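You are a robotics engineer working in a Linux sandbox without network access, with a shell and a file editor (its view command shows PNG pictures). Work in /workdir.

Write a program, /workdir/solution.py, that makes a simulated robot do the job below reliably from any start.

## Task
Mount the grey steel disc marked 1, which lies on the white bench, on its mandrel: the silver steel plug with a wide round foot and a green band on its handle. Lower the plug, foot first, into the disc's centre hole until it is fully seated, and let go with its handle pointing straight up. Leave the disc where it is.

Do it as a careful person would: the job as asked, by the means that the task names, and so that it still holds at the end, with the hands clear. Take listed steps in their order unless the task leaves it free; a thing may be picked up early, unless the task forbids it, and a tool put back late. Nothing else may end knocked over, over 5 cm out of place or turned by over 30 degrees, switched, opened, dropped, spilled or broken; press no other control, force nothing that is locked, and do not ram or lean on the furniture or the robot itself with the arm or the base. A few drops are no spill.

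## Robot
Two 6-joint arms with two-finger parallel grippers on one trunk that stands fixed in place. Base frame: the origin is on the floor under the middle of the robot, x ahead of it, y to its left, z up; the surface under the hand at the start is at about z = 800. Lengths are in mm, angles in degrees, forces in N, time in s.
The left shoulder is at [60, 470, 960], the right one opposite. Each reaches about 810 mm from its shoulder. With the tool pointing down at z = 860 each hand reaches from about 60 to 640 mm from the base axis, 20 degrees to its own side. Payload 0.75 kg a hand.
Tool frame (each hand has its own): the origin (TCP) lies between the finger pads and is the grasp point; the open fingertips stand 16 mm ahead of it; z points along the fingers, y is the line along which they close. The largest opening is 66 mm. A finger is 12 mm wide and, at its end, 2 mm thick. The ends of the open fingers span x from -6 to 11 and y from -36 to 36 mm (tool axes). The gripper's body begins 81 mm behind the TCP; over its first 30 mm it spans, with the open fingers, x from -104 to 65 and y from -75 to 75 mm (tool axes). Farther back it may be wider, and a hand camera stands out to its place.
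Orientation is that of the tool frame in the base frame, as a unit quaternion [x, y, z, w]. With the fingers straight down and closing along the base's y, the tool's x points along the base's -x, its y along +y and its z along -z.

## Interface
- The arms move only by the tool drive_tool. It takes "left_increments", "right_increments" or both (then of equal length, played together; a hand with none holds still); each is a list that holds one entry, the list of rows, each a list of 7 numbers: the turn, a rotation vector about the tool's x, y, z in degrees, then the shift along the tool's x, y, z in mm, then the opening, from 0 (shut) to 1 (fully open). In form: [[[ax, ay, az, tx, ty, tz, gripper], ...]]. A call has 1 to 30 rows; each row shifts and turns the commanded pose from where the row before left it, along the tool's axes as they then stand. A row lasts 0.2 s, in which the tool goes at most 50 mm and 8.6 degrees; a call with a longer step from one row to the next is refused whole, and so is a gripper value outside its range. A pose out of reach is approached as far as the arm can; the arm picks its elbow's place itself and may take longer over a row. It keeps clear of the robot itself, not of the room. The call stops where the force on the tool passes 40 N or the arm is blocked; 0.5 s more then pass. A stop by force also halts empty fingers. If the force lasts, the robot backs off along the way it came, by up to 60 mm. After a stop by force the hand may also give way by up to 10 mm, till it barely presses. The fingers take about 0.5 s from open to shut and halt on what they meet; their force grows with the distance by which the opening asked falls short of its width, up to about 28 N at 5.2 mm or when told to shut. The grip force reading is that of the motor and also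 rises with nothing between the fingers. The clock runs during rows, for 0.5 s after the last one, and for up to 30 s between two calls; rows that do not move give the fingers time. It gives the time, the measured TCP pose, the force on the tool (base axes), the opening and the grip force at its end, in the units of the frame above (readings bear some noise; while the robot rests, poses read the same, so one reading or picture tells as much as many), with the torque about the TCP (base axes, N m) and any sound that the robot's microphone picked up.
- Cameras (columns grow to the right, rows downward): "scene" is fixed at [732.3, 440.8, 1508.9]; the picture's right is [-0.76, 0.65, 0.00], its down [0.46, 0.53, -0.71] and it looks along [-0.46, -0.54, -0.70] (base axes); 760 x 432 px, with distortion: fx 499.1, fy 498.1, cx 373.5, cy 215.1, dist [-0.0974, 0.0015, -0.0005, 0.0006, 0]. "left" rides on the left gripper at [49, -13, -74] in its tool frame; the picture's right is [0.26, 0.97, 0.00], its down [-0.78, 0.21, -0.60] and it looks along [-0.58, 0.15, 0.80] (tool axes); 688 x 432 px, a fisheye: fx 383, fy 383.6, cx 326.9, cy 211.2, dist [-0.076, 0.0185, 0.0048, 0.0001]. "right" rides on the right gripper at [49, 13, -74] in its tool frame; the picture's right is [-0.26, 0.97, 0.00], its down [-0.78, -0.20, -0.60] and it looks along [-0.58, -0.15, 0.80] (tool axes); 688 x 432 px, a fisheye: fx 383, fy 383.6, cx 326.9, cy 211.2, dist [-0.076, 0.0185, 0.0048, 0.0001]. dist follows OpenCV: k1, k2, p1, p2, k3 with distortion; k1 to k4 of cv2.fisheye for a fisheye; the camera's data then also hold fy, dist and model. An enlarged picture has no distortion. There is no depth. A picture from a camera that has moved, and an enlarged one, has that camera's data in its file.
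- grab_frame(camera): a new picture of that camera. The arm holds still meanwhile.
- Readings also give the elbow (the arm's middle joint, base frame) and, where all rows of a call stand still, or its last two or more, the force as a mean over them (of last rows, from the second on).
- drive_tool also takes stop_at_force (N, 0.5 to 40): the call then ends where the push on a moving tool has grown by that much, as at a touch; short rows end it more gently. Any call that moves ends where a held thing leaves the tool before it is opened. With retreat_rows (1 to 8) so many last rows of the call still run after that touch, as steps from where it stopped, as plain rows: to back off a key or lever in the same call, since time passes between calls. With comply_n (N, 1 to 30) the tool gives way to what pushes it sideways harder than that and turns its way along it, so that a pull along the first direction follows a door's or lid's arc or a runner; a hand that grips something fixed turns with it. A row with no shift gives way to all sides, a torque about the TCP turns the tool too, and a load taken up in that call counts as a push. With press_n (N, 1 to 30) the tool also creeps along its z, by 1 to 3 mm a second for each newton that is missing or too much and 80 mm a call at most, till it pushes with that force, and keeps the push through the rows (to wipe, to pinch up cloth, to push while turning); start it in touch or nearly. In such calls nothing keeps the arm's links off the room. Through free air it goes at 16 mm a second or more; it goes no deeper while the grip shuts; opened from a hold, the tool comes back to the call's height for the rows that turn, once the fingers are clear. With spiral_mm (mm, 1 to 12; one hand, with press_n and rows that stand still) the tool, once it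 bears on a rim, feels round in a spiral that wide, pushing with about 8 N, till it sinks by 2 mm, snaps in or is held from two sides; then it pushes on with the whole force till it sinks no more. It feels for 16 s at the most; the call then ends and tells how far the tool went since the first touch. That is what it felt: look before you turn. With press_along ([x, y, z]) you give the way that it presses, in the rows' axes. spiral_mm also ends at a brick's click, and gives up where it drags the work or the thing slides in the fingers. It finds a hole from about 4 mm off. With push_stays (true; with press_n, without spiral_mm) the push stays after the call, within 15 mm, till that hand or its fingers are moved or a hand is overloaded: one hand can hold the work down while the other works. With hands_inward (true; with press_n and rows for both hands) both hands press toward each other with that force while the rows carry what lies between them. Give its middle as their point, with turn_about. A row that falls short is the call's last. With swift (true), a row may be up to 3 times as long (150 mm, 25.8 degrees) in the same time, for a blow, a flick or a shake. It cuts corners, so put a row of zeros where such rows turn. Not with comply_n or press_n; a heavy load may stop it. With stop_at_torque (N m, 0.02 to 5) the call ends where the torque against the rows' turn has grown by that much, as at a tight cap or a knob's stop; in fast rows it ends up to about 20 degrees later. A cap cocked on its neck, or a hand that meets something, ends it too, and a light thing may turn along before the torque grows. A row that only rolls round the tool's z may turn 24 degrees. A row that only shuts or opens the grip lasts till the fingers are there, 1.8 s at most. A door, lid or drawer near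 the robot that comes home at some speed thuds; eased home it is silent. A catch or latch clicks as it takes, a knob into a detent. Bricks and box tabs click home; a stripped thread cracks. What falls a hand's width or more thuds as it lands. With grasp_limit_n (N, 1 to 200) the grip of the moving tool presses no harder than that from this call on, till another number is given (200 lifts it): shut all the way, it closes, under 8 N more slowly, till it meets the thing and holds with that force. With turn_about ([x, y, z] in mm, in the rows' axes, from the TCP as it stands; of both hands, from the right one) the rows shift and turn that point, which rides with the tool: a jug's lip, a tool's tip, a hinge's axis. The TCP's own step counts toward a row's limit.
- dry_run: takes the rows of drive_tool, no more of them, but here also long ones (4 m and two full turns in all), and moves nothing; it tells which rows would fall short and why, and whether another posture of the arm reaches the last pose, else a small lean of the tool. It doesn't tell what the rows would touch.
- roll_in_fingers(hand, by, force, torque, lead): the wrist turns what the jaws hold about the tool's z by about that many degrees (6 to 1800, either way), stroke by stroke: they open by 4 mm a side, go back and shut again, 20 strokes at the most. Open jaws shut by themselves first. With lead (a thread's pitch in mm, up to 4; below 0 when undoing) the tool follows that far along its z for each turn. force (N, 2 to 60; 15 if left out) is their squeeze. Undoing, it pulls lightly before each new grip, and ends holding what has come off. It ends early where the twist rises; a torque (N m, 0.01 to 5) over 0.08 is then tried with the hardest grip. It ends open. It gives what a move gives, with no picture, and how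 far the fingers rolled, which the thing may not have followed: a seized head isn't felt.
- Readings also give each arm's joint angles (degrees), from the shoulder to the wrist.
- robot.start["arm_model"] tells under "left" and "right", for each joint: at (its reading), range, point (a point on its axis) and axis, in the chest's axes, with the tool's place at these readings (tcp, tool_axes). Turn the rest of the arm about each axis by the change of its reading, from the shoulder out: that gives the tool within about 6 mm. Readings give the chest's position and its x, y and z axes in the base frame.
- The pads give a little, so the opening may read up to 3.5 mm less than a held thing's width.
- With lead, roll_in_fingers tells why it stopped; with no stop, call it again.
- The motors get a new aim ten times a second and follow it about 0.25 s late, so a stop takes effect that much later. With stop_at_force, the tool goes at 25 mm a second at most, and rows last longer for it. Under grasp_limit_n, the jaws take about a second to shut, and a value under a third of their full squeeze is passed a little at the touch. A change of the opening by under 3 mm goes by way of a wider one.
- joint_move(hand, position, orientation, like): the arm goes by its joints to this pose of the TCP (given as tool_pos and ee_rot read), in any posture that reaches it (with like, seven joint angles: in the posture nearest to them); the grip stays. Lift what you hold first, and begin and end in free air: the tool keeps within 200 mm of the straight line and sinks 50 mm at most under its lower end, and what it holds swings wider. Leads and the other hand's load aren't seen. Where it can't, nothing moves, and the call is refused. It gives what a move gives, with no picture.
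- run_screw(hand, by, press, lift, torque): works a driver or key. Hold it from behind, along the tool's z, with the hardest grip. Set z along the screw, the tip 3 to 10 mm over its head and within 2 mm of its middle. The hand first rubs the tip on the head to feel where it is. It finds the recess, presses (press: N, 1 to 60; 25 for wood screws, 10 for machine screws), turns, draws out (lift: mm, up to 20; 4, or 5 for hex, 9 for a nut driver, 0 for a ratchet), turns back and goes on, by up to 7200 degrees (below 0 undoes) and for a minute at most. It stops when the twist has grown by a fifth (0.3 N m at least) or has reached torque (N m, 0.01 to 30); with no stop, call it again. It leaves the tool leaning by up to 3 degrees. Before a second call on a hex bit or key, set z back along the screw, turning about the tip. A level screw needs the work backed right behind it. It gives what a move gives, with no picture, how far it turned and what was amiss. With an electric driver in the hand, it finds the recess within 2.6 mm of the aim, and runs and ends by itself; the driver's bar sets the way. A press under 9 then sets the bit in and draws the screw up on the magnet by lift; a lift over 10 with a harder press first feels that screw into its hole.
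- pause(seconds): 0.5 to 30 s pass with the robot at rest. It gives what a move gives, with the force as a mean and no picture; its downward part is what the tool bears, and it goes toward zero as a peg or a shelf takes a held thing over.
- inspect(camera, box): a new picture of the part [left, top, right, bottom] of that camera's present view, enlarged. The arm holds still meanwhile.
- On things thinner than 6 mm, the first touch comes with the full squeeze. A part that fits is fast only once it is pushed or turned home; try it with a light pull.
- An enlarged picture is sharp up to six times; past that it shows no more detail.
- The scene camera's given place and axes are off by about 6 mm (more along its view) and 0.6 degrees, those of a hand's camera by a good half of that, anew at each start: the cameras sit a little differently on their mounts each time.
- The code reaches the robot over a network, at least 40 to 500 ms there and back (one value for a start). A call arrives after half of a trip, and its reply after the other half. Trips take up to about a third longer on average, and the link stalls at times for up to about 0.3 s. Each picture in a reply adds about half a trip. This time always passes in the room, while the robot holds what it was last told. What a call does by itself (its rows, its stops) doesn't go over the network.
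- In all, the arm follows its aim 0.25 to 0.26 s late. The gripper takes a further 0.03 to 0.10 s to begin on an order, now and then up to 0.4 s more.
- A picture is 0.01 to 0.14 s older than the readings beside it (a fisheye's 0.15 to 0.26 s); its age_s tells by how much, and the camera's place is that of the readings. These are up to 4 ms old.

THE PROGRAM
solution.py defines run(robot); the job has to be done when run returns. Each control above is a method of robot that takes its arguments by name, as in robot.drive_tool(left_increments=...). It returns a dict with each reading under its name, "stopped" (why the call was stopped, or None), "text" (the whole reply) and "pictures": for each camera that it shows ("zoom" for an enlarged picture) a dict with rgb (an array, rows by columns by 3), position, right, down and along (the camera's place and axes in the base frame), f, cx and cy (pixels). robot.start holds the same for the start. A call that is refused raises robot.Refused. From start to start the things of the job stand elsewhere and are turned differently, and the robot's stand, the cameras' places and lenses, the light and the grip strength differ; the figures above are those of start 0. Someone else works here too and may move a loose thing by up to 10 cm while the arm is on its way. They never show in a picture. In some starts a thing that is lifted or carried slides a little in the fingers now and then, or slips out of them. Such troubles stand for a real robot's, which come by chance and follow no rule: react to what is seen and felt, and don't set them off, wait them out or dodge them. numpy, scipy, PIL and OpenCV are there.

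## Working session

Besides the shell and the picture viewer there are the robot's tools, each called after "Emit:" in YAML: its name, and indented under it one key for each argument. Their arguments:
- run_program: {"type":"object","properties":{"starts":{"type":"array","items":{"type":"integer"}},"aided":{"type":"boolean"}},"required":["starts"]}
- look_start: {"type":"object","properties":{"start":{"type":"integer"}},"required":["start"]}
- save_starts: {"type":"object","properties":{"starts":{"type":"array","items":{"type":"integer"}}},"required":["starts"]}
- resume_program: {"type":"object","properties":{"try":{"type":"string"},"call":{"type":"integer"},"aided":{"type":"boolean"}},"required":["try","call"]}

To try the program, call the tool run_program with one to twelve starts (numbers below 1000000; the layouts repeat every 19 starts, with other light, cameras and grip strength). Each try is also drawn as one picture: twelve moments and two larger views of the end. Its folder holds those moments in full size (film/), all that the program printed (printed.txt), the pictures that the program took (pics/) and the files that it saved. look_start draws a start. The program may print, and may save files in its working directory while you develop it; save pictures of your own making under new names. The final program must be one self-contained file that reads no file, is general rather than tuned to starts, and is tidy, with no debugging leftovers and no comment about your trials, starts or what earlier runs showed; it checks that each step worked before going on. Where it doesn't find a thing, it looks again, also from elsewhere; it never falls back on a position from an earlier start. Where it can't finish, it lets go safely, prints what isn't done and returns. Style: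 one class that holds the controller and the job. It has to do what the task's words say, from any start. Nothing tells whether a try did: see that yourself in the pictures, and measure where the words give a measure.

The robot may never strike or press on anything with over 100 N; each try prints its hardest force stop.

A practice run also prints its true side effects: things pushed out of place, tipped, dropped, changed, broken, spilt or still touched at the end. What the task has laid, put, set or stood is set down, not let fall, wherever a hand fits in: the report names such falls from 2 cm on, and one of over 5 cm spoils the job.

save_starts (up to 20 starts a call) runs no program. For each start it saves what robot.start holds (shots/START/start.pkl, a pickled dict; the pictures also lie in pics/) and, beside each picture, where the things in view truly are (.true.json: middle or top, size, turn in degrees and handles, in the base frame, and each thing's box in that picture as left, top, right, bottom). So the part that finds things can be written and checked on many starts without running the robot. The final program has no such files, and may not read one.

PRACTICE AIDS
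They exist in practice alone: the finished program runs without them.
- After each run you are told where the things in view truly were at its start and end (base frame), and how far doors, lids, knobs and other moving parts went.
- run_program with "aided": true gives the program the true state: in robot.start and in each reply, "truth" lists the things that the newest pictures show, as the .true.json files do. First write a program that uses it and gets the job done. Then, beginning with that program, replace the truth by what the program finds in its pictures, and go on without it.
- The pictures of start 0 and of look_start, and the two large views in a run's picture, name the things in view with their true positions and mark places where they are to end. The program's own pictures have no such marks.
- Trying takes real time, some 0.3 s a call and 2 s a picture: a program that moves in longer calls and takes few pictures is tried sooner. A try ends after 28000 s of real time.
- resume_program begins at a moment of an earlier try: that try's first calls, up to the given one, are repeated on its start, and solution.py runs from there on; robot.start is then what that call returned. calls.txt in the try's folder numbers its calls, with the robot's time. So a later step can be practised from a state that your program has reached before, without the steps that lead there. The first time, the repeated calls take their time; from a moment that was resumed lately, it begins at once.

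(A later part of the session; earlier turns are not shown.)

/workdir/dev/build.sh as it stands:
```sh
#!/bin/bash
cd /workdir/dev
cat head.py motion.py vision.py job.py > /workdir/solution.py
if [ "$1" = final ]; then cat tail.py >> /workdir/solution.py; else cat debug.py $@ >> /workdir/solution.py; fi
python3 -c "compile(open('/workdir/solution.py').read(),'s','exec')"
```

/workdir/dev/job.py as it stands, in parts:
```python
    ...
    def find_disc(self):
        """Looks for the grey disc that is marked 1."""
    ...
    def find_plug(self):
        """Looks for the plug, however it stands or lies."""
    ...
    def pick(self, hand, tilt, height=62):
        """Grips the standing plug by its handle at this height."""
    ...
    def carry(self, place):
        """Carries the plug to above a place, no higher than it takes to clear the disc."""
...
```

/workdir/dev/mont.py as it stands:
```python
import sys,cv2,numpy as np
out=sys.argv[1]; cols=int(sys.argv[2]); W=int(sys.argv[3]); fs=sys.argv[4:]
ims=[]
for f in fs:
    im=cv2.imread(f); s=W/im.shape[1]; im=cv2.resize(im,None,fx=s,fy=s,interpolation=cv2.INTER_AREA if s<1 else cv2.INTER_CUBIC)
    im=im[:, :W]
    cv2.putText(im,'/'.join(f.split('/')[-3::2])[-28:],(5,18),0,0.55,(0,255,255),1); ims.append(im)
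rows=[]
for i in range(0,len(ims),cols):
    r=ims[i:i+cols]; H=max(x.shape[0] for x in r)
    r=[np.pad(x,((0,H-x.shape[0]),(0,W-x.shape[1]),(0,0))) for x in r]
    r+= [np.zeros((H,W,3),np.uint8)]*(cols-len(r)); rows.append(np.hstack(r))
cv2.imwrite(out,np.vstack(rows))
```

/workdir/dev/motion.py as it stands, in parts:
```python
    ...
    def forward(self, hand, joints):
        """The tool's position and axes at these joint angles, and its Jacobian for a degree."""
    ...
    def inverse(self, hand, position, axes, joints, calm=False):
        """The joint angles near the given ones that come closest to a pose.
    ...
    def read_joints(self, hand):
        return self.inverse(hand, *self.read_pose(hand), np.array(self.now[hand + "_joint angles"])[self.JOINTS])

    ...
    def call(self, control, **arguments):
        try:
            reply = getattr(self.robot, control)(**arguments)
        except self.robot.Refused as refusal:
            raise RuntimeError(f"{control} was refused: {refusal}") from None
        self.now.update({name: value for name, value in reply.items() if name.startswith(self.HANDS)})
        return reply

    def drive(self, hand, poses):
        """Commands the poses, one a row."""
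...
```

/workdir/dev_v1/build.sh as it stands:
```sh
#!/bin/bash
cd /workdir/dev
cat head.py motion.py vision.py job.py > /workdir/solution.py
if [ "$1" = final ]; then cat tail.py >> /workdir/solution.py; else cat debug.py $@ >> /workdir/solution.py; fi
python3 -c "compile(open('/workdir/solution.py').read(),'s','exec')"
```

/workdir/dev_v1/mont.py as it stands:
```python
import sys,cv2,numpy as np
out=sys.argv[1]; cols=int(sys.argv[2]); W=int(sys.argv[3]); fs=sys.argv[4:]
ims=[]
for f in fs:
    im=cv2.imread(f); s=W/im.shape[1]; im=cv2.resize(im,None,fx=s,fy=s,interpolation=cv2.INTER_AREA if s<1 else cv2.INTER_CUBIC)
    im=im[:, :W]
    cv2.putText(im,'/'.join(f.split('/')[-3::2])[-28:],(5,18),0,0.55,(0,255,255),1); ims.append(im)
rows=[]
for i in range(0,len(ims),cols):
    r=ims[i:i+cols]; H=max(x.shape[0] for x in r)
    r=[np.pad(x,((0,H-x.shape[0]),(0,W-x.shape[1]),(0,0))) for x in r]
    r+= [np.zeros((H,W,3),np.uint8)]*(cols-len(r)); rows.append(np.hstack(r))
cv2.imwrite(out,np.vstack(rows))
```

```bash
cd /workdir; cut -c1-200 runs/006_start1/printed.txt | head -90; cd runs/006_start1; ls; python3 ../../dev/mont.py /tmp/m.png 3 460 v0[5-9]*.jpg v1[0-3]*.jpg v1[89]*.jpg v20*.jpg
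```

```text
   disc v01_c1.jpg [(array([461.9, 294.3, 811.1]), array([-0.1,  0.2]), '227/0.93')] 
   mark 0.97
   plug v02_c4.jpg (array([414.2,  32.2, 800.1]), array([-0.6, -0.3]), '160/0.86') bore=[407.0, 35.0, 857.0]/0 stee=[452.0, 293.0, 809.0]/0 cpu 0.1 
PICK left 25 (array([414.2,  32.2, 800.1]), array([-0., -0.,  1.]))
 c5 t=4.8 mv r [ 299.9 -390.1 1070.1] d=374 err [-5.6 -2.6  3.1] [ 1.3 -0.3  0.2] lead [ 0.9 -0.4 -0.1 -0.9  0.2  1. ] q3,5=109,92 F[11.4, 4.3, 3.3] w65.9 
 c6 t=8.3 mv l [348.1 113.9 980. ] d=159 err [-0.7  0.  -2.1] [ 0.5  0.2 -0.1] lead [ 0.   0.4  0.7  0.6 -0.8 -0.4] q3,5=102,48 F[-0.1, 0.8, 5.2] w65.8 
   plug v03_c7.jpg (array([398.8,  39.9, 790.7]), array([ 2.7, -0.3]), '171/0.92') bore=[407.0, 35.0, 857.0]/0 stee=[452.0, 293.0, 809.0]/0 cpu 0.2 
 c8 t=11.2 mv l [386.4  65.2 934.5] d=80 err [ 1.8 -0.7  1.5] [-0.2 -0.5 -0.1] lead [-0.2  0.4 -0.4  0.8 -0.4 -0.4] q3,5=90,46 F[-10.9, 11.9, -0.7] w65.8 
   plug v04_c9.jpg (array([406.4,  37.9, 800.1]), array([0.1, 0. ]), '131/0.89') bore=[407.0, 35.0, 857.0]/0 stee=[452.0, 293.0, 809.0]/0 cpu 0.2 
 c10 t=14.3 mv l [406.6  37.9 862. ] d=81 err [ 0.6 -0.4  0.9] [-0.4 -0.4  0.2] lead [ 0.   0.6 -0.7  0.9  0.1 -0.6] q3,5=86,38 F[-10.6, 12.4, 2.5] w65.8 
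   plug v05_c11.jpg (array([405.8,  38.3, 800.4]), array([-0.1,  0.1]), '157/0.95') bore=[407.0, 35.0, 857.0]/0 stee=[452.0, 293.0, 809.0]/0 cpu 0.2 
 c12 grip left 0.0 23.4 28.6 [408.6  36.  862.9] twist [-1.8 -1.9  0.8] 5.7
 c13 t=19.6 mv l [408.6  36.  905.9] d=43 err [-1.2  0.6  2.1] [0.3 0.  0. ] lead [ 0.1 -3.2 -0.9  0.3  0.1 -0.1] q3,5=82,45 F[3.1, -2.2, -17.3] w23.4 
   plug v06_c14.jpg (array([401.9,  35.8, 845.4]), array([-0.4,  0.1]), '155/0.92') bore=[403.0, 33.0, 903.0]/0 stee=[452.0, 293.0, 809.0]/0 cpu 0.2 
      hold [29.3 -4.6 55.5] [-24.2  -0.4]
 c15 t=25.1 mv l [463.4 294.5 905.6] d=264 err [-2.3  0.   2.2] [-0.6  0.3  0. ] lead [-0.1 -2.4  0.2 -0.3 -0.6  0.3] q3,5=113,35 F[17.8, -8.3, -9.7] w23.4 
=== OFFSET 0 0
   plug v07_c16.jpg (array([455.4, 291.2, 845. ]), array([0.3, 0.6]), '138/0.90') bore=[458.0, 293.0, 902.0]/1 stee=[452.0, 293.0, 809.0]/0 cpu 0.1 
      hold [30.1 -4.2 55.4] [-24.2  -0.4]
   disc v07_c16.jpg [(array([449.6, 291.8, 801. ]), array([-0.8,  0.2]), '104/0.84')] 
      REL [ 6.4 -0.7 44. ] [1.1 0.4]
 c17 t=27.8 mv l [453.5 294.7 887.9] d=20 err [ 0.5 -0.3  1.5] [ 0.1 -0.3  0.1] lead [ 0.   0.   0.2 -0.  -0.6 -0.1] q3,5=117,29 F[2.9, 0.2, 0.9] w23.4 
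 c18 t=29.1 mv l [453.5 294.7 887.9] d=2 err [-0.2  0.4  0.1] [-0.2 -0.1 -0.1] lead [ 0.1  0.1  0.  -0.5 -0.4  0.5] q3,5=117,29 F[1.5, -0.9, 1.6] w23.4 
   plug v08_c19.jpg (array([448., 292., 825.]), array([-0. ,  0.2]), '135/0.88') bore=[450.0, 293.0, 883.0]/1 stee=[452.0, 293.0, 809.0]/0 cpu 0.1 
      hold [30.  -4.4 55.5] [-24.2  -0.3]
   disc v08_c19.jpg [(array([449.2, 293.7, 800. ]), array([0.6, 0.5]), '79/0.93')] 
      REL [-1.5 -1.9 25. ] [-0.6 -0.2]
 c20 t=30.8 mv l [455.5 297.3 888. ] d=3 err [ 0.7 -1.3  0.8] [ 0.   0.  -0.1] lead [-0.1 -0.  -0.7 -0.2 -0.3  0.2] q3,5=116,30 F[-15.6, 5.3, -5.3] w23.4 
 c21 t=32.1 mv l [455.5 297.3 888. ] d=2 err [ 1.1 -0.2  0.5] [-0.3 -0.   0.1] lead [ 0.1 -2.5  0.2 -0.7 -0.6  0.6] q3,5=116,30 F[12.6, -6.0, -15.3] w23.4 
   plug v09_c22.jpg (array([451.4, 294.5, 825.3]), array([-0.1,  0.2]), '139/0.90') bore=[453.0, 295.0, 883.0]/1 stee=[452.0, 293.0, 809.0]/0 cpu 0.1 
      hold [30.2 -4.  55.6] [-24.2  -0.4]
   disc v09_c22.jpg [(array([449.7, 293.6, 799.8]), array([-0.3, -0.2]), '79/0.87')] 
      REL [ 1.9  1.  25.5] [0.2 0.4]
 c23 t=33.9 mv l [454.5 295.7 888.1] d=3 err [1.5 0.5 1.2] [-0.1  0.   0.1] lead [ 0.4 -2.6  0.5 -1.1 -0.9  1.1] q3,5=116,30 F[17.0, -5.4, -12.3] w23.4 
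 c24 t=35.2 mv l [454.5 295.7 888.1] d=2 err [-0.8  0.1 -0.1] [ 0.4  0.  -0.1] lead [ 0.1 -2.5  0.5 -0.2 -1.1  0.3] q3,5=117,30 F[17.8, -5.5, -10.5] w23.4 
   plug v10_c25.jpg (array([448.3, 293.5, 825.1]), array([ 0. , -0.3]), '138/0.90') bore=[450.0, 294.0, 883.0]/0 stee=[452.0, 293.0, 809.0]/0 cpu 0.1 
      hold [30.  -4.3 55.3] [-24.1  -0.2]
   disc v10_c25.jpg [(array([449.3, 293.9, 800.1]), array([0.2, 0.2]), '77/0.93')] 
      REL [-1.1 -0.4 25.1] [-0.2 -0.5]
 c26 t=36.9 mv l [455.1 296.8 887.8] d=2 err [0.5 0.6 1. ] [-0.1 -0.1  0.4] lead [ 0.1  0.1 -0.7 -0.  -0.3 -0.1] q3,5=117,30 F[-14.0, 6.3, -5.3] w23.4 
   plug v11_c27.jpg (array([450.4, 294.9, 825.9]), array([-0., -0.]), '137/0.89') bore=[452.0, 295.0, 883.0]/1 stee=[452.0, 293.0, 809.0]/0 cpu 0.1 
      hold [30.  -4.1 55.5] [-24.2  -0.3]
   disc v11_c27.jpg [(array([449.8, 293.9, 800.3]), array([-0.2, -0.2]), '79/0.89')] 
      REL [ 0.7  1.1 25.6] [0.2 0.1]
 c28 t=38.6 mv l [454.7 296.2 887.9] d=2 err [-1.8  0.3 -2.5] [-0.1  0.2 -0.1] lead [ 0.3  0.1  0.  -1.  -0.6  1.1] q3,5=117,29 F[4.3, -0.2, 1.1] w23.4 
 c29 t=39.9 mv l [454.7 296.2 887.9] d=3 err [ 0.6 -0.1  1.1] [ 0.1 -0.2 -0.2] lead [ 0.3 -2.5 -0.7 -0.9 -0.2  1. ] q3,5=117,30 F[0.2, 0.8, -20.1] w23.4 
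   plug v12_c30.jpg (array([450.2, 293.1, 826.3]), array([-0.2,  0. ]), '139/0.91') bore=[452.0, 294.0, 884.0]/1 stee=[452.0, 293.0, 809.0]/0 cpu 0.1 
      hold [29.9 -4.5 55.4] [-24.2  -0.3]
   disc v12_c30.jpg [(array([449.6, 293.7, 799.7]), array([0.2, 0.2]), '80/0.88')] 
      REL [ 0.6 -0.6 26.5] [-0.4 -0.2]
 c31 t=43.0 mv l [455.2 296.9 865.8] d=24 err [ 3.4 -1.9 14.1] [-0.7 -1.6 -0.2] lead [ 0.1  1.8  0.5 -0.5 -1.   0.6] q3,5=118,26 F[-10.5, 4.2, 19.8] w23.3 T
   plug v13_c32.jpg (array([450.8, 292.8, 817.7]), array([ 3.1, -0.6]), '142/0.93') bore=[455.0, 293.0, 875.0]/3 stee=[452.0, 293.0, 809.0]/0 cpu 0.1 
   ^^ lowered
   disc v13_c32.jpg [(array([449.8, 293.4, 800.2]), array([-0.1, -0.4]), '66/0.93')] 
      REL [ 1.  -0.5 17.5] [ 3.2 -0.2]
 c33 grip left 1.0 65.9 0.0 [458.  295.4 870.6] twist [-1.8 -1.4  0.8] 4.5
   plug v14_c35.jpg (array([450. , 292.9, 799.8]), array([ 0.2, -0.1]), '145/0.98') bore=[452.0, 293.0, 857.0]/0 stee=[452.0, 293.0, 809.0]/0 cpu 0.1 
   ^^ opened
   disc v14_c35.jpg [(array([449.9, 293.1, 800.1]), array([0.3, 0. ]), '51/0.91')] 
      REL [ 0.1 -0.2 -0.3] [-0.1 -0.1]
 c36 grip left 0.0 23.2 29.0 [457.6 294.7 869.7] twist [-1.9 -1.7  0.8] 4.4
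   plug v15_c37.jpg (array([450.6, 293.1, 799.8]), array([-0.1, -0.2]), '134/0.92') bore=[452.0, 293.0, 857.0]/0 stee=[452.0, 293.0, 809.0]/0 cpu 0.1 
      hold [35.9 -3.7 60.3] [-25.1  -0.7]
 c38 t=52.6 mv l [457.8 294.9 897.9] d=28 err [0.6 0.2 0.5] [ 0.3 -0.1  0.2] lead [-0.  -2.5 -0.6 -0.2 -0.3  0.2] q3,5=116,31 F[1.0, -0.3, -19.7] w23.2 T
=== OFFSET 2.5 0
   plug v16_c39.jpg (array([451.9, 293.1, 828. ]), array([-0.4,  0.3]), '146/0.94') bore=[453.0, 294.0, 886.0]/0 stee=[452.0, 293.0, 809.0]/0 cpu 0.1 
      hold [35.5 -3.9 61. ] [-24.7  -0.3]
   disc v16_c39.jpg [(array([450.1, 293. , 799.5]), array([-0.5,  0.2]), '89/0.85')] 
      REL [ 2.  -0.  28.6] [0.1 0. ]
 c40 t=54.5 mv l [456.3 295.1 895.3] d=4 err [0.4 0.2 0.8] [ 0.2 -0.1 -0.1] lead [ 0.2  0.2  0.3 -0.6 -0.9  0.8] q3,5=116,30 F[1.7, -0.4, 0.8] w23.2 
   plug v17_c41.jpg (array([449.7, 293.9, 825.9]), array([-0.1, -0.3]), '138/0.90') bore=[452.0, 294.0, 883.0]/0 stee=[452.0, 293.0, 809.0]/0 cpu 0.1 
      hold [35.6 -4.  60.9] [-24.8  -0.4]
   disc v17_c41.jpg [(array([449.1, 293.8, 800. ]), array([0.1, 0. ]), '87/0.89')] 
      REL [ 0.5  0.  25.9] [-0.2 -0.3]
 c42 t=56.2 mv l [458.7 294.6 895.3] d=2 err [-0.6 -0.9 -1.2] [-0.1  0.2 -0.1] lead [-0.  -0.  -0.7 -0.4 -0.3  0.2] q3,5=116,31 F[-15.6, 5.3, -6.1] w23.2 
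 c43 t=57.5 mv l [458.7 294.6 895.3] d=2 err [ 1.3 -0.2  1.4] [-0.2 -0.3  0.3] lead [ 0.1 -2.4 -0.6 -0.8 -0.6  0.7] q3,5=116,30 F[5.7, -2.5, -15.0] w23.2 
 c44 t=58.8 mv l [458.7 294.6 895.3] d=2 err [-0.2  0.9 -0.6] [ 0.4 -0.1 -0.4] lead [ 0.1  0.   0.2 -0.4 -0.2  0.4] q3,5=116,30 F[0.3, -1.2, -1.1] w23.2 
   plug v18_c45.jpg (array([451.6, 294.1, 824.7]), array([-0.2, -0.3]), '139/0.90') bore=[453.0, 294.0, 882.0]/0 stee=[452.0, 293.0, 809.0]/0 cpu 0.1 
      hold [35.4 -4.2 60.7] [-24.7  -0.2]
   disc v18_c45.jpg [(array([449.3, 293.6, 800.3]), array([-0.1, -0.1]), '87/0.89')] 
      REL [ 2.3  0.6 24.4] [-0.1 -0.2]
 c46 t=62.0 mv l [458.6 294.2 873. ] d=21 err [ 6.4 -2.1 15.2] [-0.9 -2.   0.3] lead [ 0.3  1.5  0.8 -0.2 -0.6  0.1] q3,5=116,27 F[0.2, 2.4, 18.3] w23.2 T
   plug v19_c47.jpg (array([457.9, 290.5, 818. ]), array([ 0.3, -0.3]), '136/0.93') bore=[460.0, 290.0, 876.0]/0 stee=[452.0, 293.0, 809.0]/0 cpu 0.1 
   ^^ lowered
   disc v19_c47.jpg [(array([449.4, 293. , 799.9]), array([ 0. , -0.3]), '83/0.80')] 
      REL [ 8.5 -2.4 18.1] [0.3 0. ]
 c48 grip left 1.0 65.8 0.1 [461.4 292.1 878.4] twist [-1.7 -1.4  0.7] 4.7
   plug v20_c50.jpg None bore=[412.0, 310.0, 832.0]/85 stee=[452.0, 293.0, 809.0]/0 cpu 0.0 []
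   ^^ opened
 c51 grip left 0.0 0.0 22.4 [460.7 291.7 877.4] twist [-1.7 -1.4  0.7] 4.7
calls.txt
film
film.png
log.pkl
pics
printed.txt
solution.py
v01_c1.jpg
v02_c4.jpg
v03_c7.jpg
v04_c9.jpg
v05_c11.jpg
v06_c14.jpg
v07_c16.jpg
v08_c19.jpg
v09_c22.jpg
v10_c25.jpg
v11_c27.jpg
v12_c30.jpg
v13_c32.jpg
v14_c35.jpg
v15_c37.jpg
v16_c39.jpg
v17_c41.jpg
v18_c45.jpg
v19_c47.jpg
v20_c50.jpg
```

View /tmp/m.png

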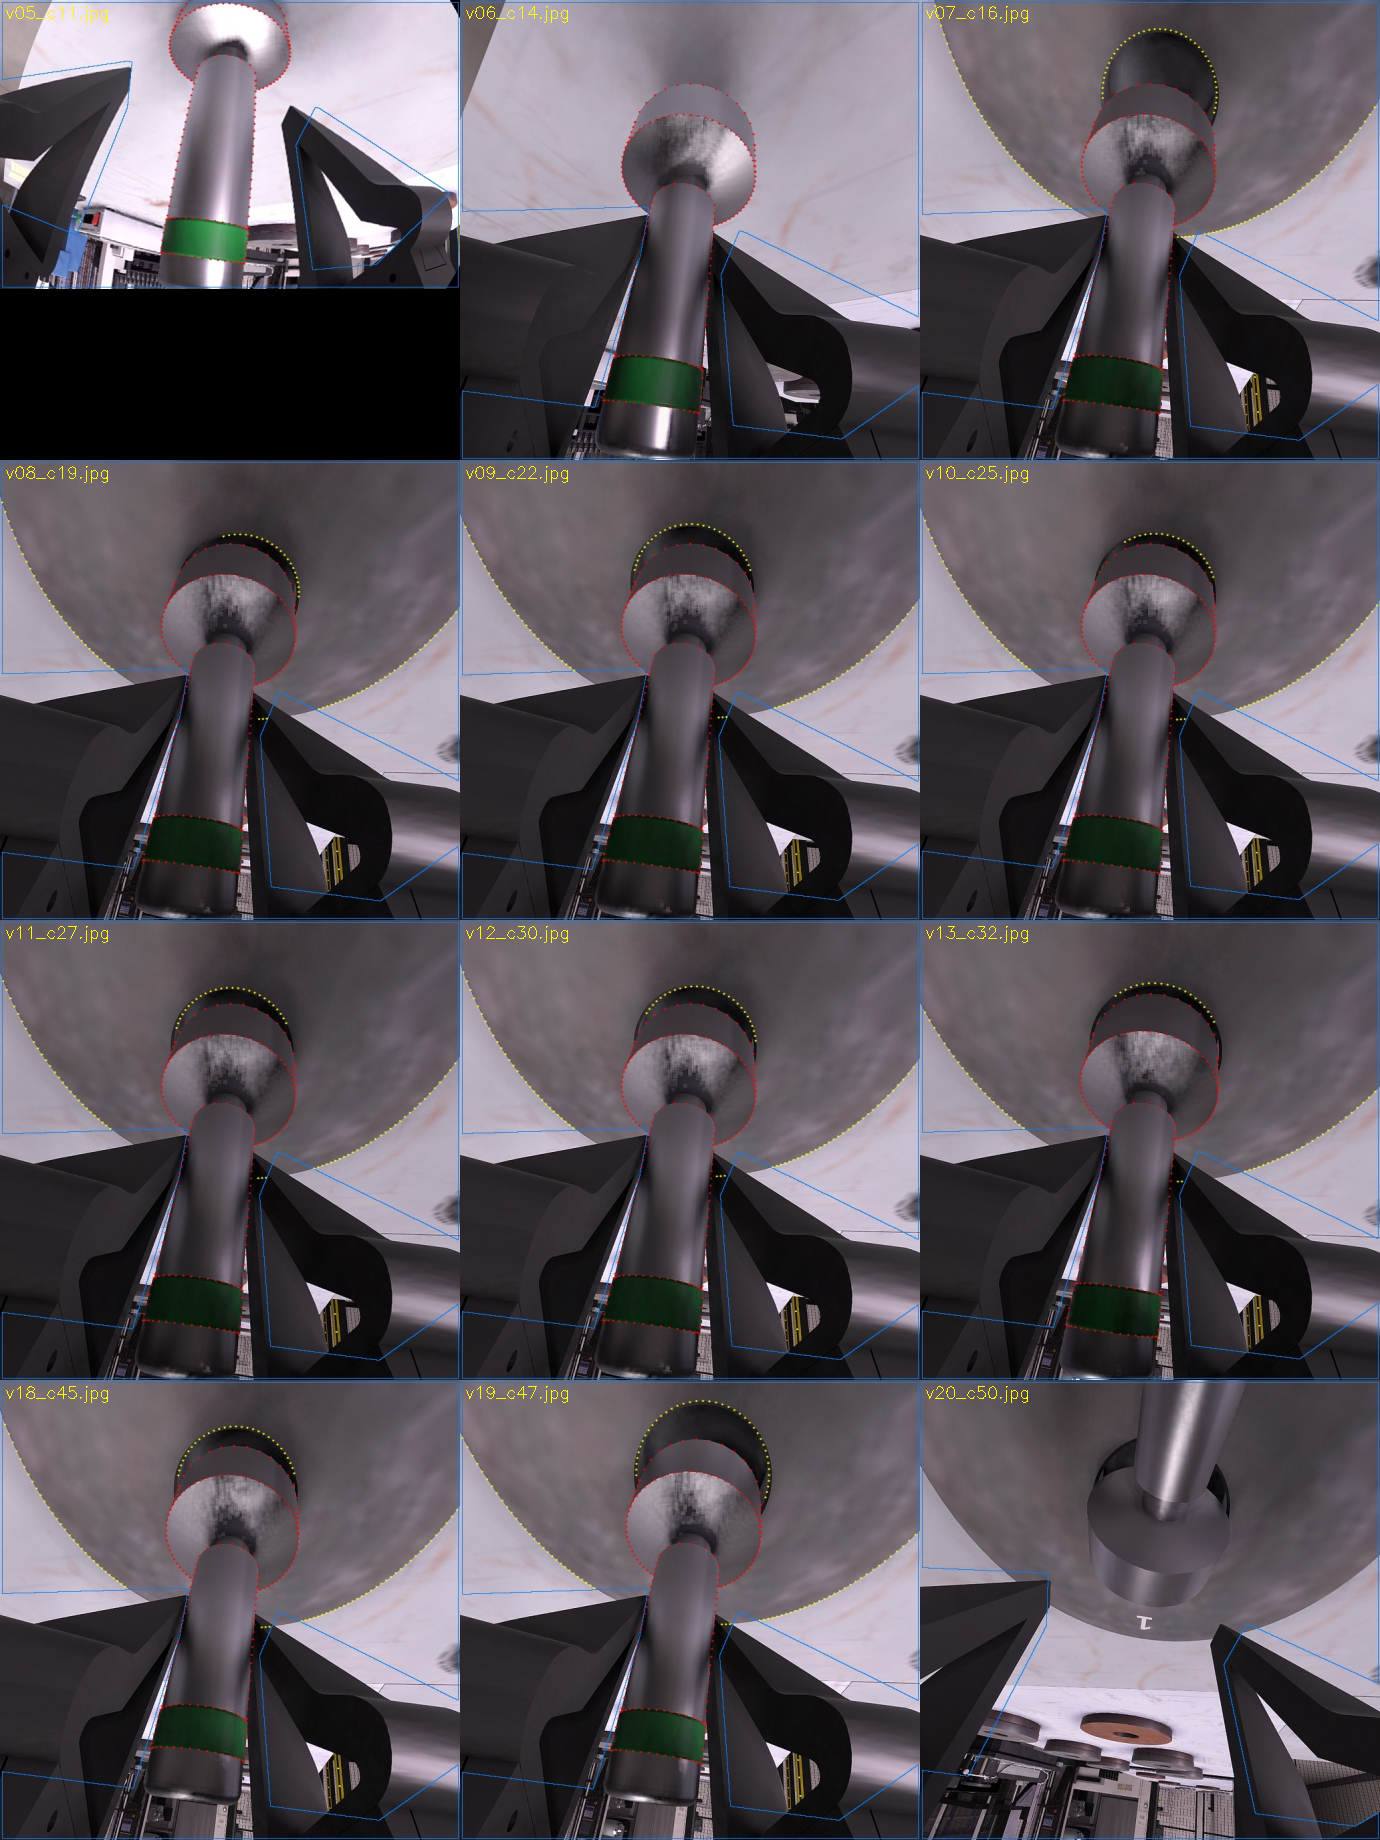

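```bash
cd /workdir; cat > dev/exp3.py <<'E'
class Exp(Dev):
    def tau(self,hand):
        q=self.read_joints(hand); Jm=np.degrees(self.forward(hand,q)[2]); Jm[:3]/=1000; Jm[3:]/=self.arms[hand]['hand length']
        return -Jm.T@np.r_[self.now[hand+'_ft_force'],self.now[hand+'_wrist_torque']]
    def show(self,h,tag):
        q=self.read_joints(h); qc=self.inverse(h,*self.command[h],q)
        with np.printoptions(precision=2,floatmode='fixed'): print(tag,self.t,'q',q,'raw',np.array(self.now[h+'_joint angles'])[[1,3,5]],'lead',qc-q,'tau',self.tau(h)[[0,1,2,4]],self.now[h+'_tool_pos'])
    def run(self):
        self.find_disc(); self.find_plug(); h='left'
        self.pick(h,25); self.carry(self.disc)
        for i in range(3): self.call('pause',seconds=0.5); self.show(h,'pause')
        for i in range(5): self.drive(h,[self.command[h]]); self.show(h,'zero ')
        qc=self.inverse(h,*self.command[h],self.read_joints(h))
        for j,d,n in ((4,.15,12),(4,-.15,10),(2,-.15,12),(2,.15,10),(0,.1,8),(0,-.1,8),(1,.4,9)):
            for i in range(n):
                qc=qc+np.eye(6)[j]*d
                self.drive(h,[self.forward(h,qc)[:2]]); self.show(h,f'j{j}{d:+.2f}')
def run(robot):
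    job=Exp(robot)
    try: job.run()
    finally: pickle.dump((robot.start,job.log,job.moves),open('log.pkl','wb'))
E
dev/build.sh exp3.py
```

```text
(no output)
```

Emit:
run_program:
  starts: [1]
  aided: true

```text
start 1: the program crashed; ended at 25 s after 15 calls; force stops 0; side effects: none; picture: runs/007_start1/film.png
truly, at the start (base frame, mm): bore plug middle [407.0, 35.0, 857.0], turned -157.0 degrees; bore of disc one top [452.0, 293.0, 800.0], turned -141.0 degrees; steel disc middle [452.0, 293.0, 809.0], turned -108.0 degrees
truly, at the end (base frame, mm): bore plug middle [630.0, 147.0, 821.0], turned 15.0 degrees; bore of disc one top [452.0, 293.0, 800.0], turned -141.0 degrees; steel disc middle [452.0, 293.0, 809.0], turned -108.0 degrees; lot card middle [380.0, -580.0, 800.0]; ink pad middle [500.0, -590.0, 808.0], turned 0.0 degrees; demagnetiser switch middle [610.0, -561.0, 839.0], turned to 8.0 degrees (shut 8.0, open -8.0); lot card middle [380.0, -740.0, 801.0]
truly, parts that move: demagnetiser switch turns from 8 (shut) to -8 (open) degrees: 8 at the start, 8 to 8 on the way, 8 at the end
  0.3  0.8] q3,5=109,92 F[12.3, 4.1, 4.5] w65.9 
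 c6 t=8.3 mv l [348.1 113.9 980. ] d=159 err [-0.5  0.3 -2. ] [ 0.5  0.2 -0.1] lead [ 0.1  0.4  0.7  0.5 -0.8 -0.3] q3,5=102,48 F[-0.1, 0.9, 5.1] w65.8 
   plug v03_c7.jpg (array([398.7,  39.6, 790.8]), array([ 2.7, -0.3]), '171/0.92') bore=[407.0, 35.0, 857.0]/0 stee=[452.0, 293.0, 809.0]/0 cpu 0.2 
 c8 t=11.2 mv l [386.2  65.  934.5] d=80 err [ 2.6 -2.3  2.8] [-0.7 -0.7  0.1] lead [-0.2  0.5 -0.3  0.6 -0.  -0.4] q3,5=90,45 F[-11.7, 13.2, -3.3] w65.8 
   plug v04_c9.jpg (array([406.4,  37.6, 799.9]), array([ 0.1, -0. ]), '127/0.89') bore=[407.0, 35.0, 857.0]/0 stee=[452.0, 293.0, 809.0]/0 cpu 0.2 
 c10 t=14.3 mv l [406.7  37.6 862. ] d=81 err [-0.5  0.5 -0.9] [-0.1  0.2  0. ] lead [ 0.2  0.5 -0.5  0.3 -0.2 -0.1] q3,5=86,39 F[-10.1, 12.9, 2.6] w65.8 
   plug v05_c11.jpg (array([405.6,  38.3, 800.7]), array([-0.1,  0.1]), '160/0.95') bore=[407.0, 35.0, 857.0]/0 stee=[452.0, 293.0, 809.0]/0 cpu 0.2 
 c12 grip left 0.0 23.4 29.0 [407.4  37.  860.8] twist [-1.8 -1.9  0.8] 5.6
 c13 t=19.6 mv l [407.4  37.  903.8] d=43 err [-0.8  0.6  2.7] [ 0.4 -0.   0. ] lead [ 0.1 -3.3 -0.5  0.3 -0.4 -0.2] q3,5=82,46 F[3.8, -3.6, -16.8] w23.4 
   plug v06_c14.jpg (array([402.1,  35.6, 845.7]), array([-0.7,  0.4]), '153/0.93') bore=[403.0, 33.0, 903.0]/1 stee=[452.0, 293.0, 809.0]/0 cpu 0.1 
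      hold [26.5 -4.9 54.7] [-23.3  -0.2]
Traceback (most recent call last):
  File "solution.py", line 1004, in run
    try: job.run()
         ~~~~~~~^^
  File "solution.py", line 994, in run
    self.pick(h,25); self.carry(self.disc)
                     ~~~~~~~~~~^^^^^^^^^^^
  File "solution.py", line 792, in carry
    self.bring(np.array([*place[:2], height]), 80)
    ~~~~~~~~~~^^^^^^^^^^^^^^^^^^^^^^^^^^^^^^^^^^^^
  File "solution.py", line 779, in bring
    self.move(hand, *goal, speed, touching)
    ~~~~~~~~~^^^^^^^^^^^^^^^^^^^^^^^^^^^^^^
  File "solution.py", line 938, in move
    e=super().move(hand,position,axes,speed,touching)
  File "solution.py", line 176, in move
    self.drive(hand, poses)
    ~~~~~~~~~~^^^^^^^^^^^^^
  File "solution.py", line 145, in drive
    raise RuntimeError(reply["stopped"])
RuntimeError: stopped in row 19 (left hand): the held thing left the tool; the commanded pose is now the measured one
```

```bash
cd /workdir; tail -79 runs/007_start1/printed.txt | cut -c1-220
```

```text
   disc v01_c1.jpg [(array([461.9, 294.3, 811.1]), array([-0.1,  0.2]), '227/0.93')] 
   mark 0.97
   plug v02_c4.jpg (array([414.2,  32.2, 800.1]), array([-0.6, -0.3]), '160/0.86') bore=[407.0, 35.0, 857.0]/0 stee=[452.0, 293.0, 809.0]/0 cpu 0.1 
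PICK left 25 (array([414.2,  32.2, 800.1]), array([-0., -0.,  1.]))
 c5 t=4.8 mv r [ 299.9 -390.1 1070.1] d=374 err [-6.1 -2.8  3.2] [ 1.4 -0.3 -0.1] lead [ 1.  -0.3 -0.3 -1.   0.3  0.8] q3,5=109,92 F[12.3, 4.1, 4.5] w65.9 
 c6 t=8.3 mv l [348.1 113.9 980. ] d=159 err [-0.5  0.3 -2. ] [ 0.5  0.2 -0.1] lead [ 0.1  0.4  0.7  0.5 -0.8 -0.3] q3,5=102,48 F[-0.1, 0.9, 5.1] w65.8 
   plug v03_c7.jpg (array([398.7,  39.6, 790.8]), array([ 2.7, -0.3]), '171/0.92') bore=[407.0, 35.0, 857.0]/0 stee=[452.0, 293.0, 809.0]/0 cpu 0.2 
 c8 t=11.2 mv l [386.2  65.  934.5] d=80 err [ 2.6 -2.3  2.8] [-0.7 -0.7  0.1] lead [-0.2  0.5 -0.3  0.6 -0.  -0.4] q3,5=90,45 F[-11.7, 13.2, -3.3] w65.8 
   plug v04_c9.jpg (array([406.4,  37.6, 799.9]), array([ 0.1, -0. ]), '127/0.89') bore=[407.0, 35.0, 857.0]/0 stee=[452.0, 293.0, 809.0]/0 cpu 0.2 
 c10 t=14.3 mv l [406.7  37.6 862. ] d=81 err [-0.5  0.5 -0.9] [-0.1  0.2  0. ] lead [ 0.2  0.5 -0.5  0.3 -0.2 -0.1] q3,5=86,39 F[-10.1, 12.9, 2.6] w65.8 
   plug v05_c11.jpg (array([405.6,  38.3, 800.7]), array([-0.1,  0.1]), '160/0.95') bore=[407.0, 35.0, 857.0]/0 stee=[452.0, 293.0, 809.0]/0 cpu 0.2 
 c12 grip left 0.0 23.4 29.0 [407.4  37.  860.8] twist [-1.8 -1.9  0.8] 5.6
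 c13 t=19.6 mv l [407.4  37.  903.8] d=43 err [-0.8  0.6  2.7] [ 0.4 -0.   0. ] lead [ 0.1 -3.3 -0.5  0.3 -0.4 -0.2] q3,5=82,46 F[3.8, -3.6, -16.8] w23.4 
   plug v06_c14.jpg (array([402.1,  35.6, 845.7]), array([-0.7,  0.4]), '153/0.93') bore=[403.0, 33.0, 903.0]/1 stee=[452.0, 293.0, 809.0]/0 cpu 0.1 
      hold [26.5 -4.9 54.7] [-23.3  -0.2]
Traceback (most recent call last):
  File "solution.py", line 1004, in run
    try: job.run()
         ~~~~~~~^^
  File "solution.py", line 994, in run
    self.pick(h,25); self.carry(self.disc)
                     ~~~~~~~~~~^^^^^^^^^^^
  File "solution.py", line 792, in carry
    self.bring(np.array([*place[:2], height]), 80)
    ~~~~~~~~~~^^^^^^^^^^^^^^^^^^^^^^^^^^^^^^^^^^^^
  File "solution.py", line 779, in bring
    self.move(hand, *goal, speed, touching)
    ~~~~~~~~~^^^^^^^^^^^^^^^^^^^^^^^^^^^^^^
  File "solution.py", line 938, in move
    e=super().move(hand,position,axes,speed,touching)
  File "solution.py", line 176, in move
    self.drive(hand, poses)
    ~~~~~~~~~~^^^^^^^^^^^^^
  File "solution.py", line 145, in drive
    raise RuntimeError(reply["stopped"])
RuntimeError: stopped in row 19 (left hand): the held thing left the tool; the commanded pose is now the measured one
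```

View /workdir/runs/007_start1/film.png

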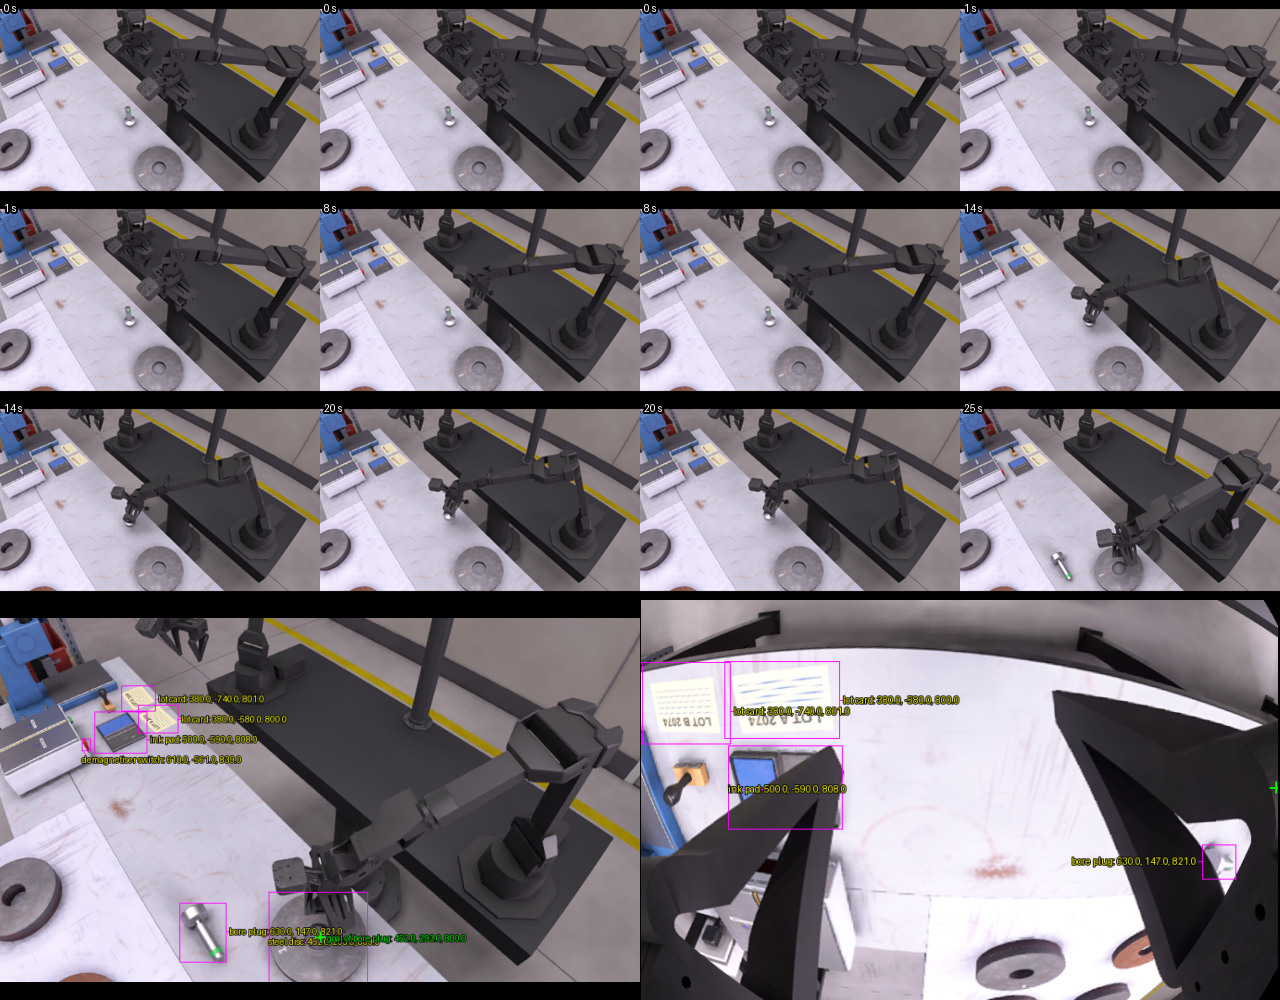

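Emit:
run_program:
  starts: [2]
  aided: true

```text
start 2: the program ran to its end; ended at 100 s after 94 calls; force stops 0; side effects: plug gauge is still touched; picture: runs/008_start2/film.png
truly, at the start (base frame, mm): bore plug middle [387.0, 9.0, 857.0], turned -124.0 degrees; bore of disc one top [558.0, 245.0, 800.0], turned -115.0 degrees; steel disc middle [558.0, 245.0, 809.0], turned -82.0 degrees
truly, at the end (base frame, mm): bore plug middle [543.0, 240.0, 877.0], turned -96.0 degrees; bore of disc one top [558.0, 245.0, 800.0], turned -115.0 degrees; steel disc middle [558.0, 245.0, 809.0], turned -82.0 degrees; rusty disc middle [850.0, 92.0, 809.0], turned -157.0 degrees; lot card middle [330.0, -630.0, 800.0]; ink pad middle [450.0, -640.0, 808.0], turned 0.0 degrees; demagnetiser switch middle [560.0, -611.0, 839.0], turned to 8.0 degrees (shut 8.0, open -8.0)
truly, parts that move: demagnetiser switch turns from 8 (shut) to -8 (open) degrees: 8 at the start, 8 to 8 on the way, 8 at the end
d [-0.07 -1.07 -0.26 -0.41 -0.20  0.47] tau [ 0.04 -2.93 -2.56 -0.91] [543.5, 233.9, 899.1]
j0-0.10 87.5 q [26.44 25.86 88.09 -1.61 42.66  0.91] raw [25.90 88.00 42.80] lead [-0.09 -1.05 -0.33 -0.75 -0.10  0.64] tau [-0.45 -3.02 -1.99 -0.30] [543.5, 233.9, 899.0]
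j0-0.10 88.4 q [26.24 25.91 88.04 -1.53 42.79  0.91] raw [25.90 88.00 42.80] lead [ 0.01 -1.10 -0.27 -0.83 -0.22  0.64] tau [-0.60 -4.59 -5.51 -2.12] [544.1, 235.5, 898.7]
j0-0.10 89.4 q [26.19 25.92 88.00 -1.53 42.80  0.97] raw [25.90 88.00 42.80] lead [-0.04 -1.11 -0.24 -0.83 -0.24  0.58] tau [-0.57 -4.44 -4.91 -1.81] [544.4, 235.9, 898.8]
j0-0.10 90.3 q [26.10 25.90 88.01 -1.47 42.81  0.84] raw [25.90 88.00 42.90] lead [-0.04 -1.09 -0.24 -0.89 -0.25  0.70] tau [-0.36 -3.69 -3.01 -0.74] [544.7, 236.6, 898.9]
j0-0.10 91.2 q [25.99 25.90 88.07 -1.45 42.76  0.84] raw [25.90 88.00 42.90] lead [-0.03 -1.08 -0.30 -0.91 -0.19  0.71] tau [-0.38 -3.24 -2.04 -0.29] [545.0, 237.5, 898.7]
j1+0.40 92.1 q [25.93 25.96 87.95 -1.49 43.18  0.93] raw [25.90 88.00 43.10] lead [ 0.03 -0.75 -0.18 -0.87 -0.61  0.62] tau [-0.45 -3.95 -6.12 -2.73] [544.6, 238.5, 898.2]
j1+0.40 93.1 q [25.96 26.11 87.90 -1.55 42.97  1.01] raw [26.10 87.90 42.90] lead [-0.00 -0.50 -0.14 -0.81 -0.40  0.54] tau [-0.46 -2.23 -3.49 -1.90] [545.2, 238.0, 897.4]
j1+0.40 94.0 q [25.93 26.37 88.04 -1.50 42.68  0.95] raw [26.40 87.90 42.80] lead [ 0.03 -0.36 -0.27 -0.86 -0.12  0.60] tau [ 0.31 -1.88 -3.09 -1.44] [545.2, 238.2, 894.5]
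j1+0.40 94.9 q [25.94 26.74 88.05 -1.53 42.78  1.01] raw [26.80 88.00 42.80] lead [ 0.01 -0.33 -0.29 -0.83 -0.21  0.54] tau [ 0.05 -1.63 -2.28 -1.20] [544.4, 238.5, 890.8]
j1+0.40 95.8 q [25.96 27.15 88.02 -1.60 42.79  1.11] raw [27.20 88.00 42.80] lead [-0.01 -0.34 -0.25 -0.76 -0.22  0.44] tau [-0.02 -1.55 -2.23 -1.20] [544.1, 238.6, 887.2]
j1+0.40 96.8 q [25.98 27.74 87.98 -1.59 42.84  1.14] raw [27.70 88.00 42.80] lead [-0.02 -0.52 -0.21 -0.77 -0.27  0.41] tau [-0.34 -2.74 -4.57 -2.29] [543.4, 238.8, 881.9]
j1+0.40 97.7 q [25.96 28.22 87.98 -1.59 42.81  1.13] raw [28.20 87.90 42.90] lead [-0.01 -0.61 -0.21 -0.77 -0.25  0.41] tau [ 0.45 -3.21 -5.11 -2.42] [542.9, 239.2, 877.4]
j1+0.40 98.6 q [25.95 28.55 87.90 -1.57 43.05  1.02] raw [28.60 87.90 43.00] lead [ 0.00 -0.54 -0.13 -0.79 -0.49  0.53] tau [-0.33 -3.69 -5.89 -2.66] [542.2, 239.6, 874.5]
j1+0.40 99.5 q [25.97 28.68 87.88 -1.66 42.72  1.10] raw [28.70 87.90 42.70] lead [-0.01 -0.27 -0.11 -0.70 -0.16  0.45] tau [ 0.23 -0.41 -1.52 -1.04] [543.1, 239.2, 873.8]
```

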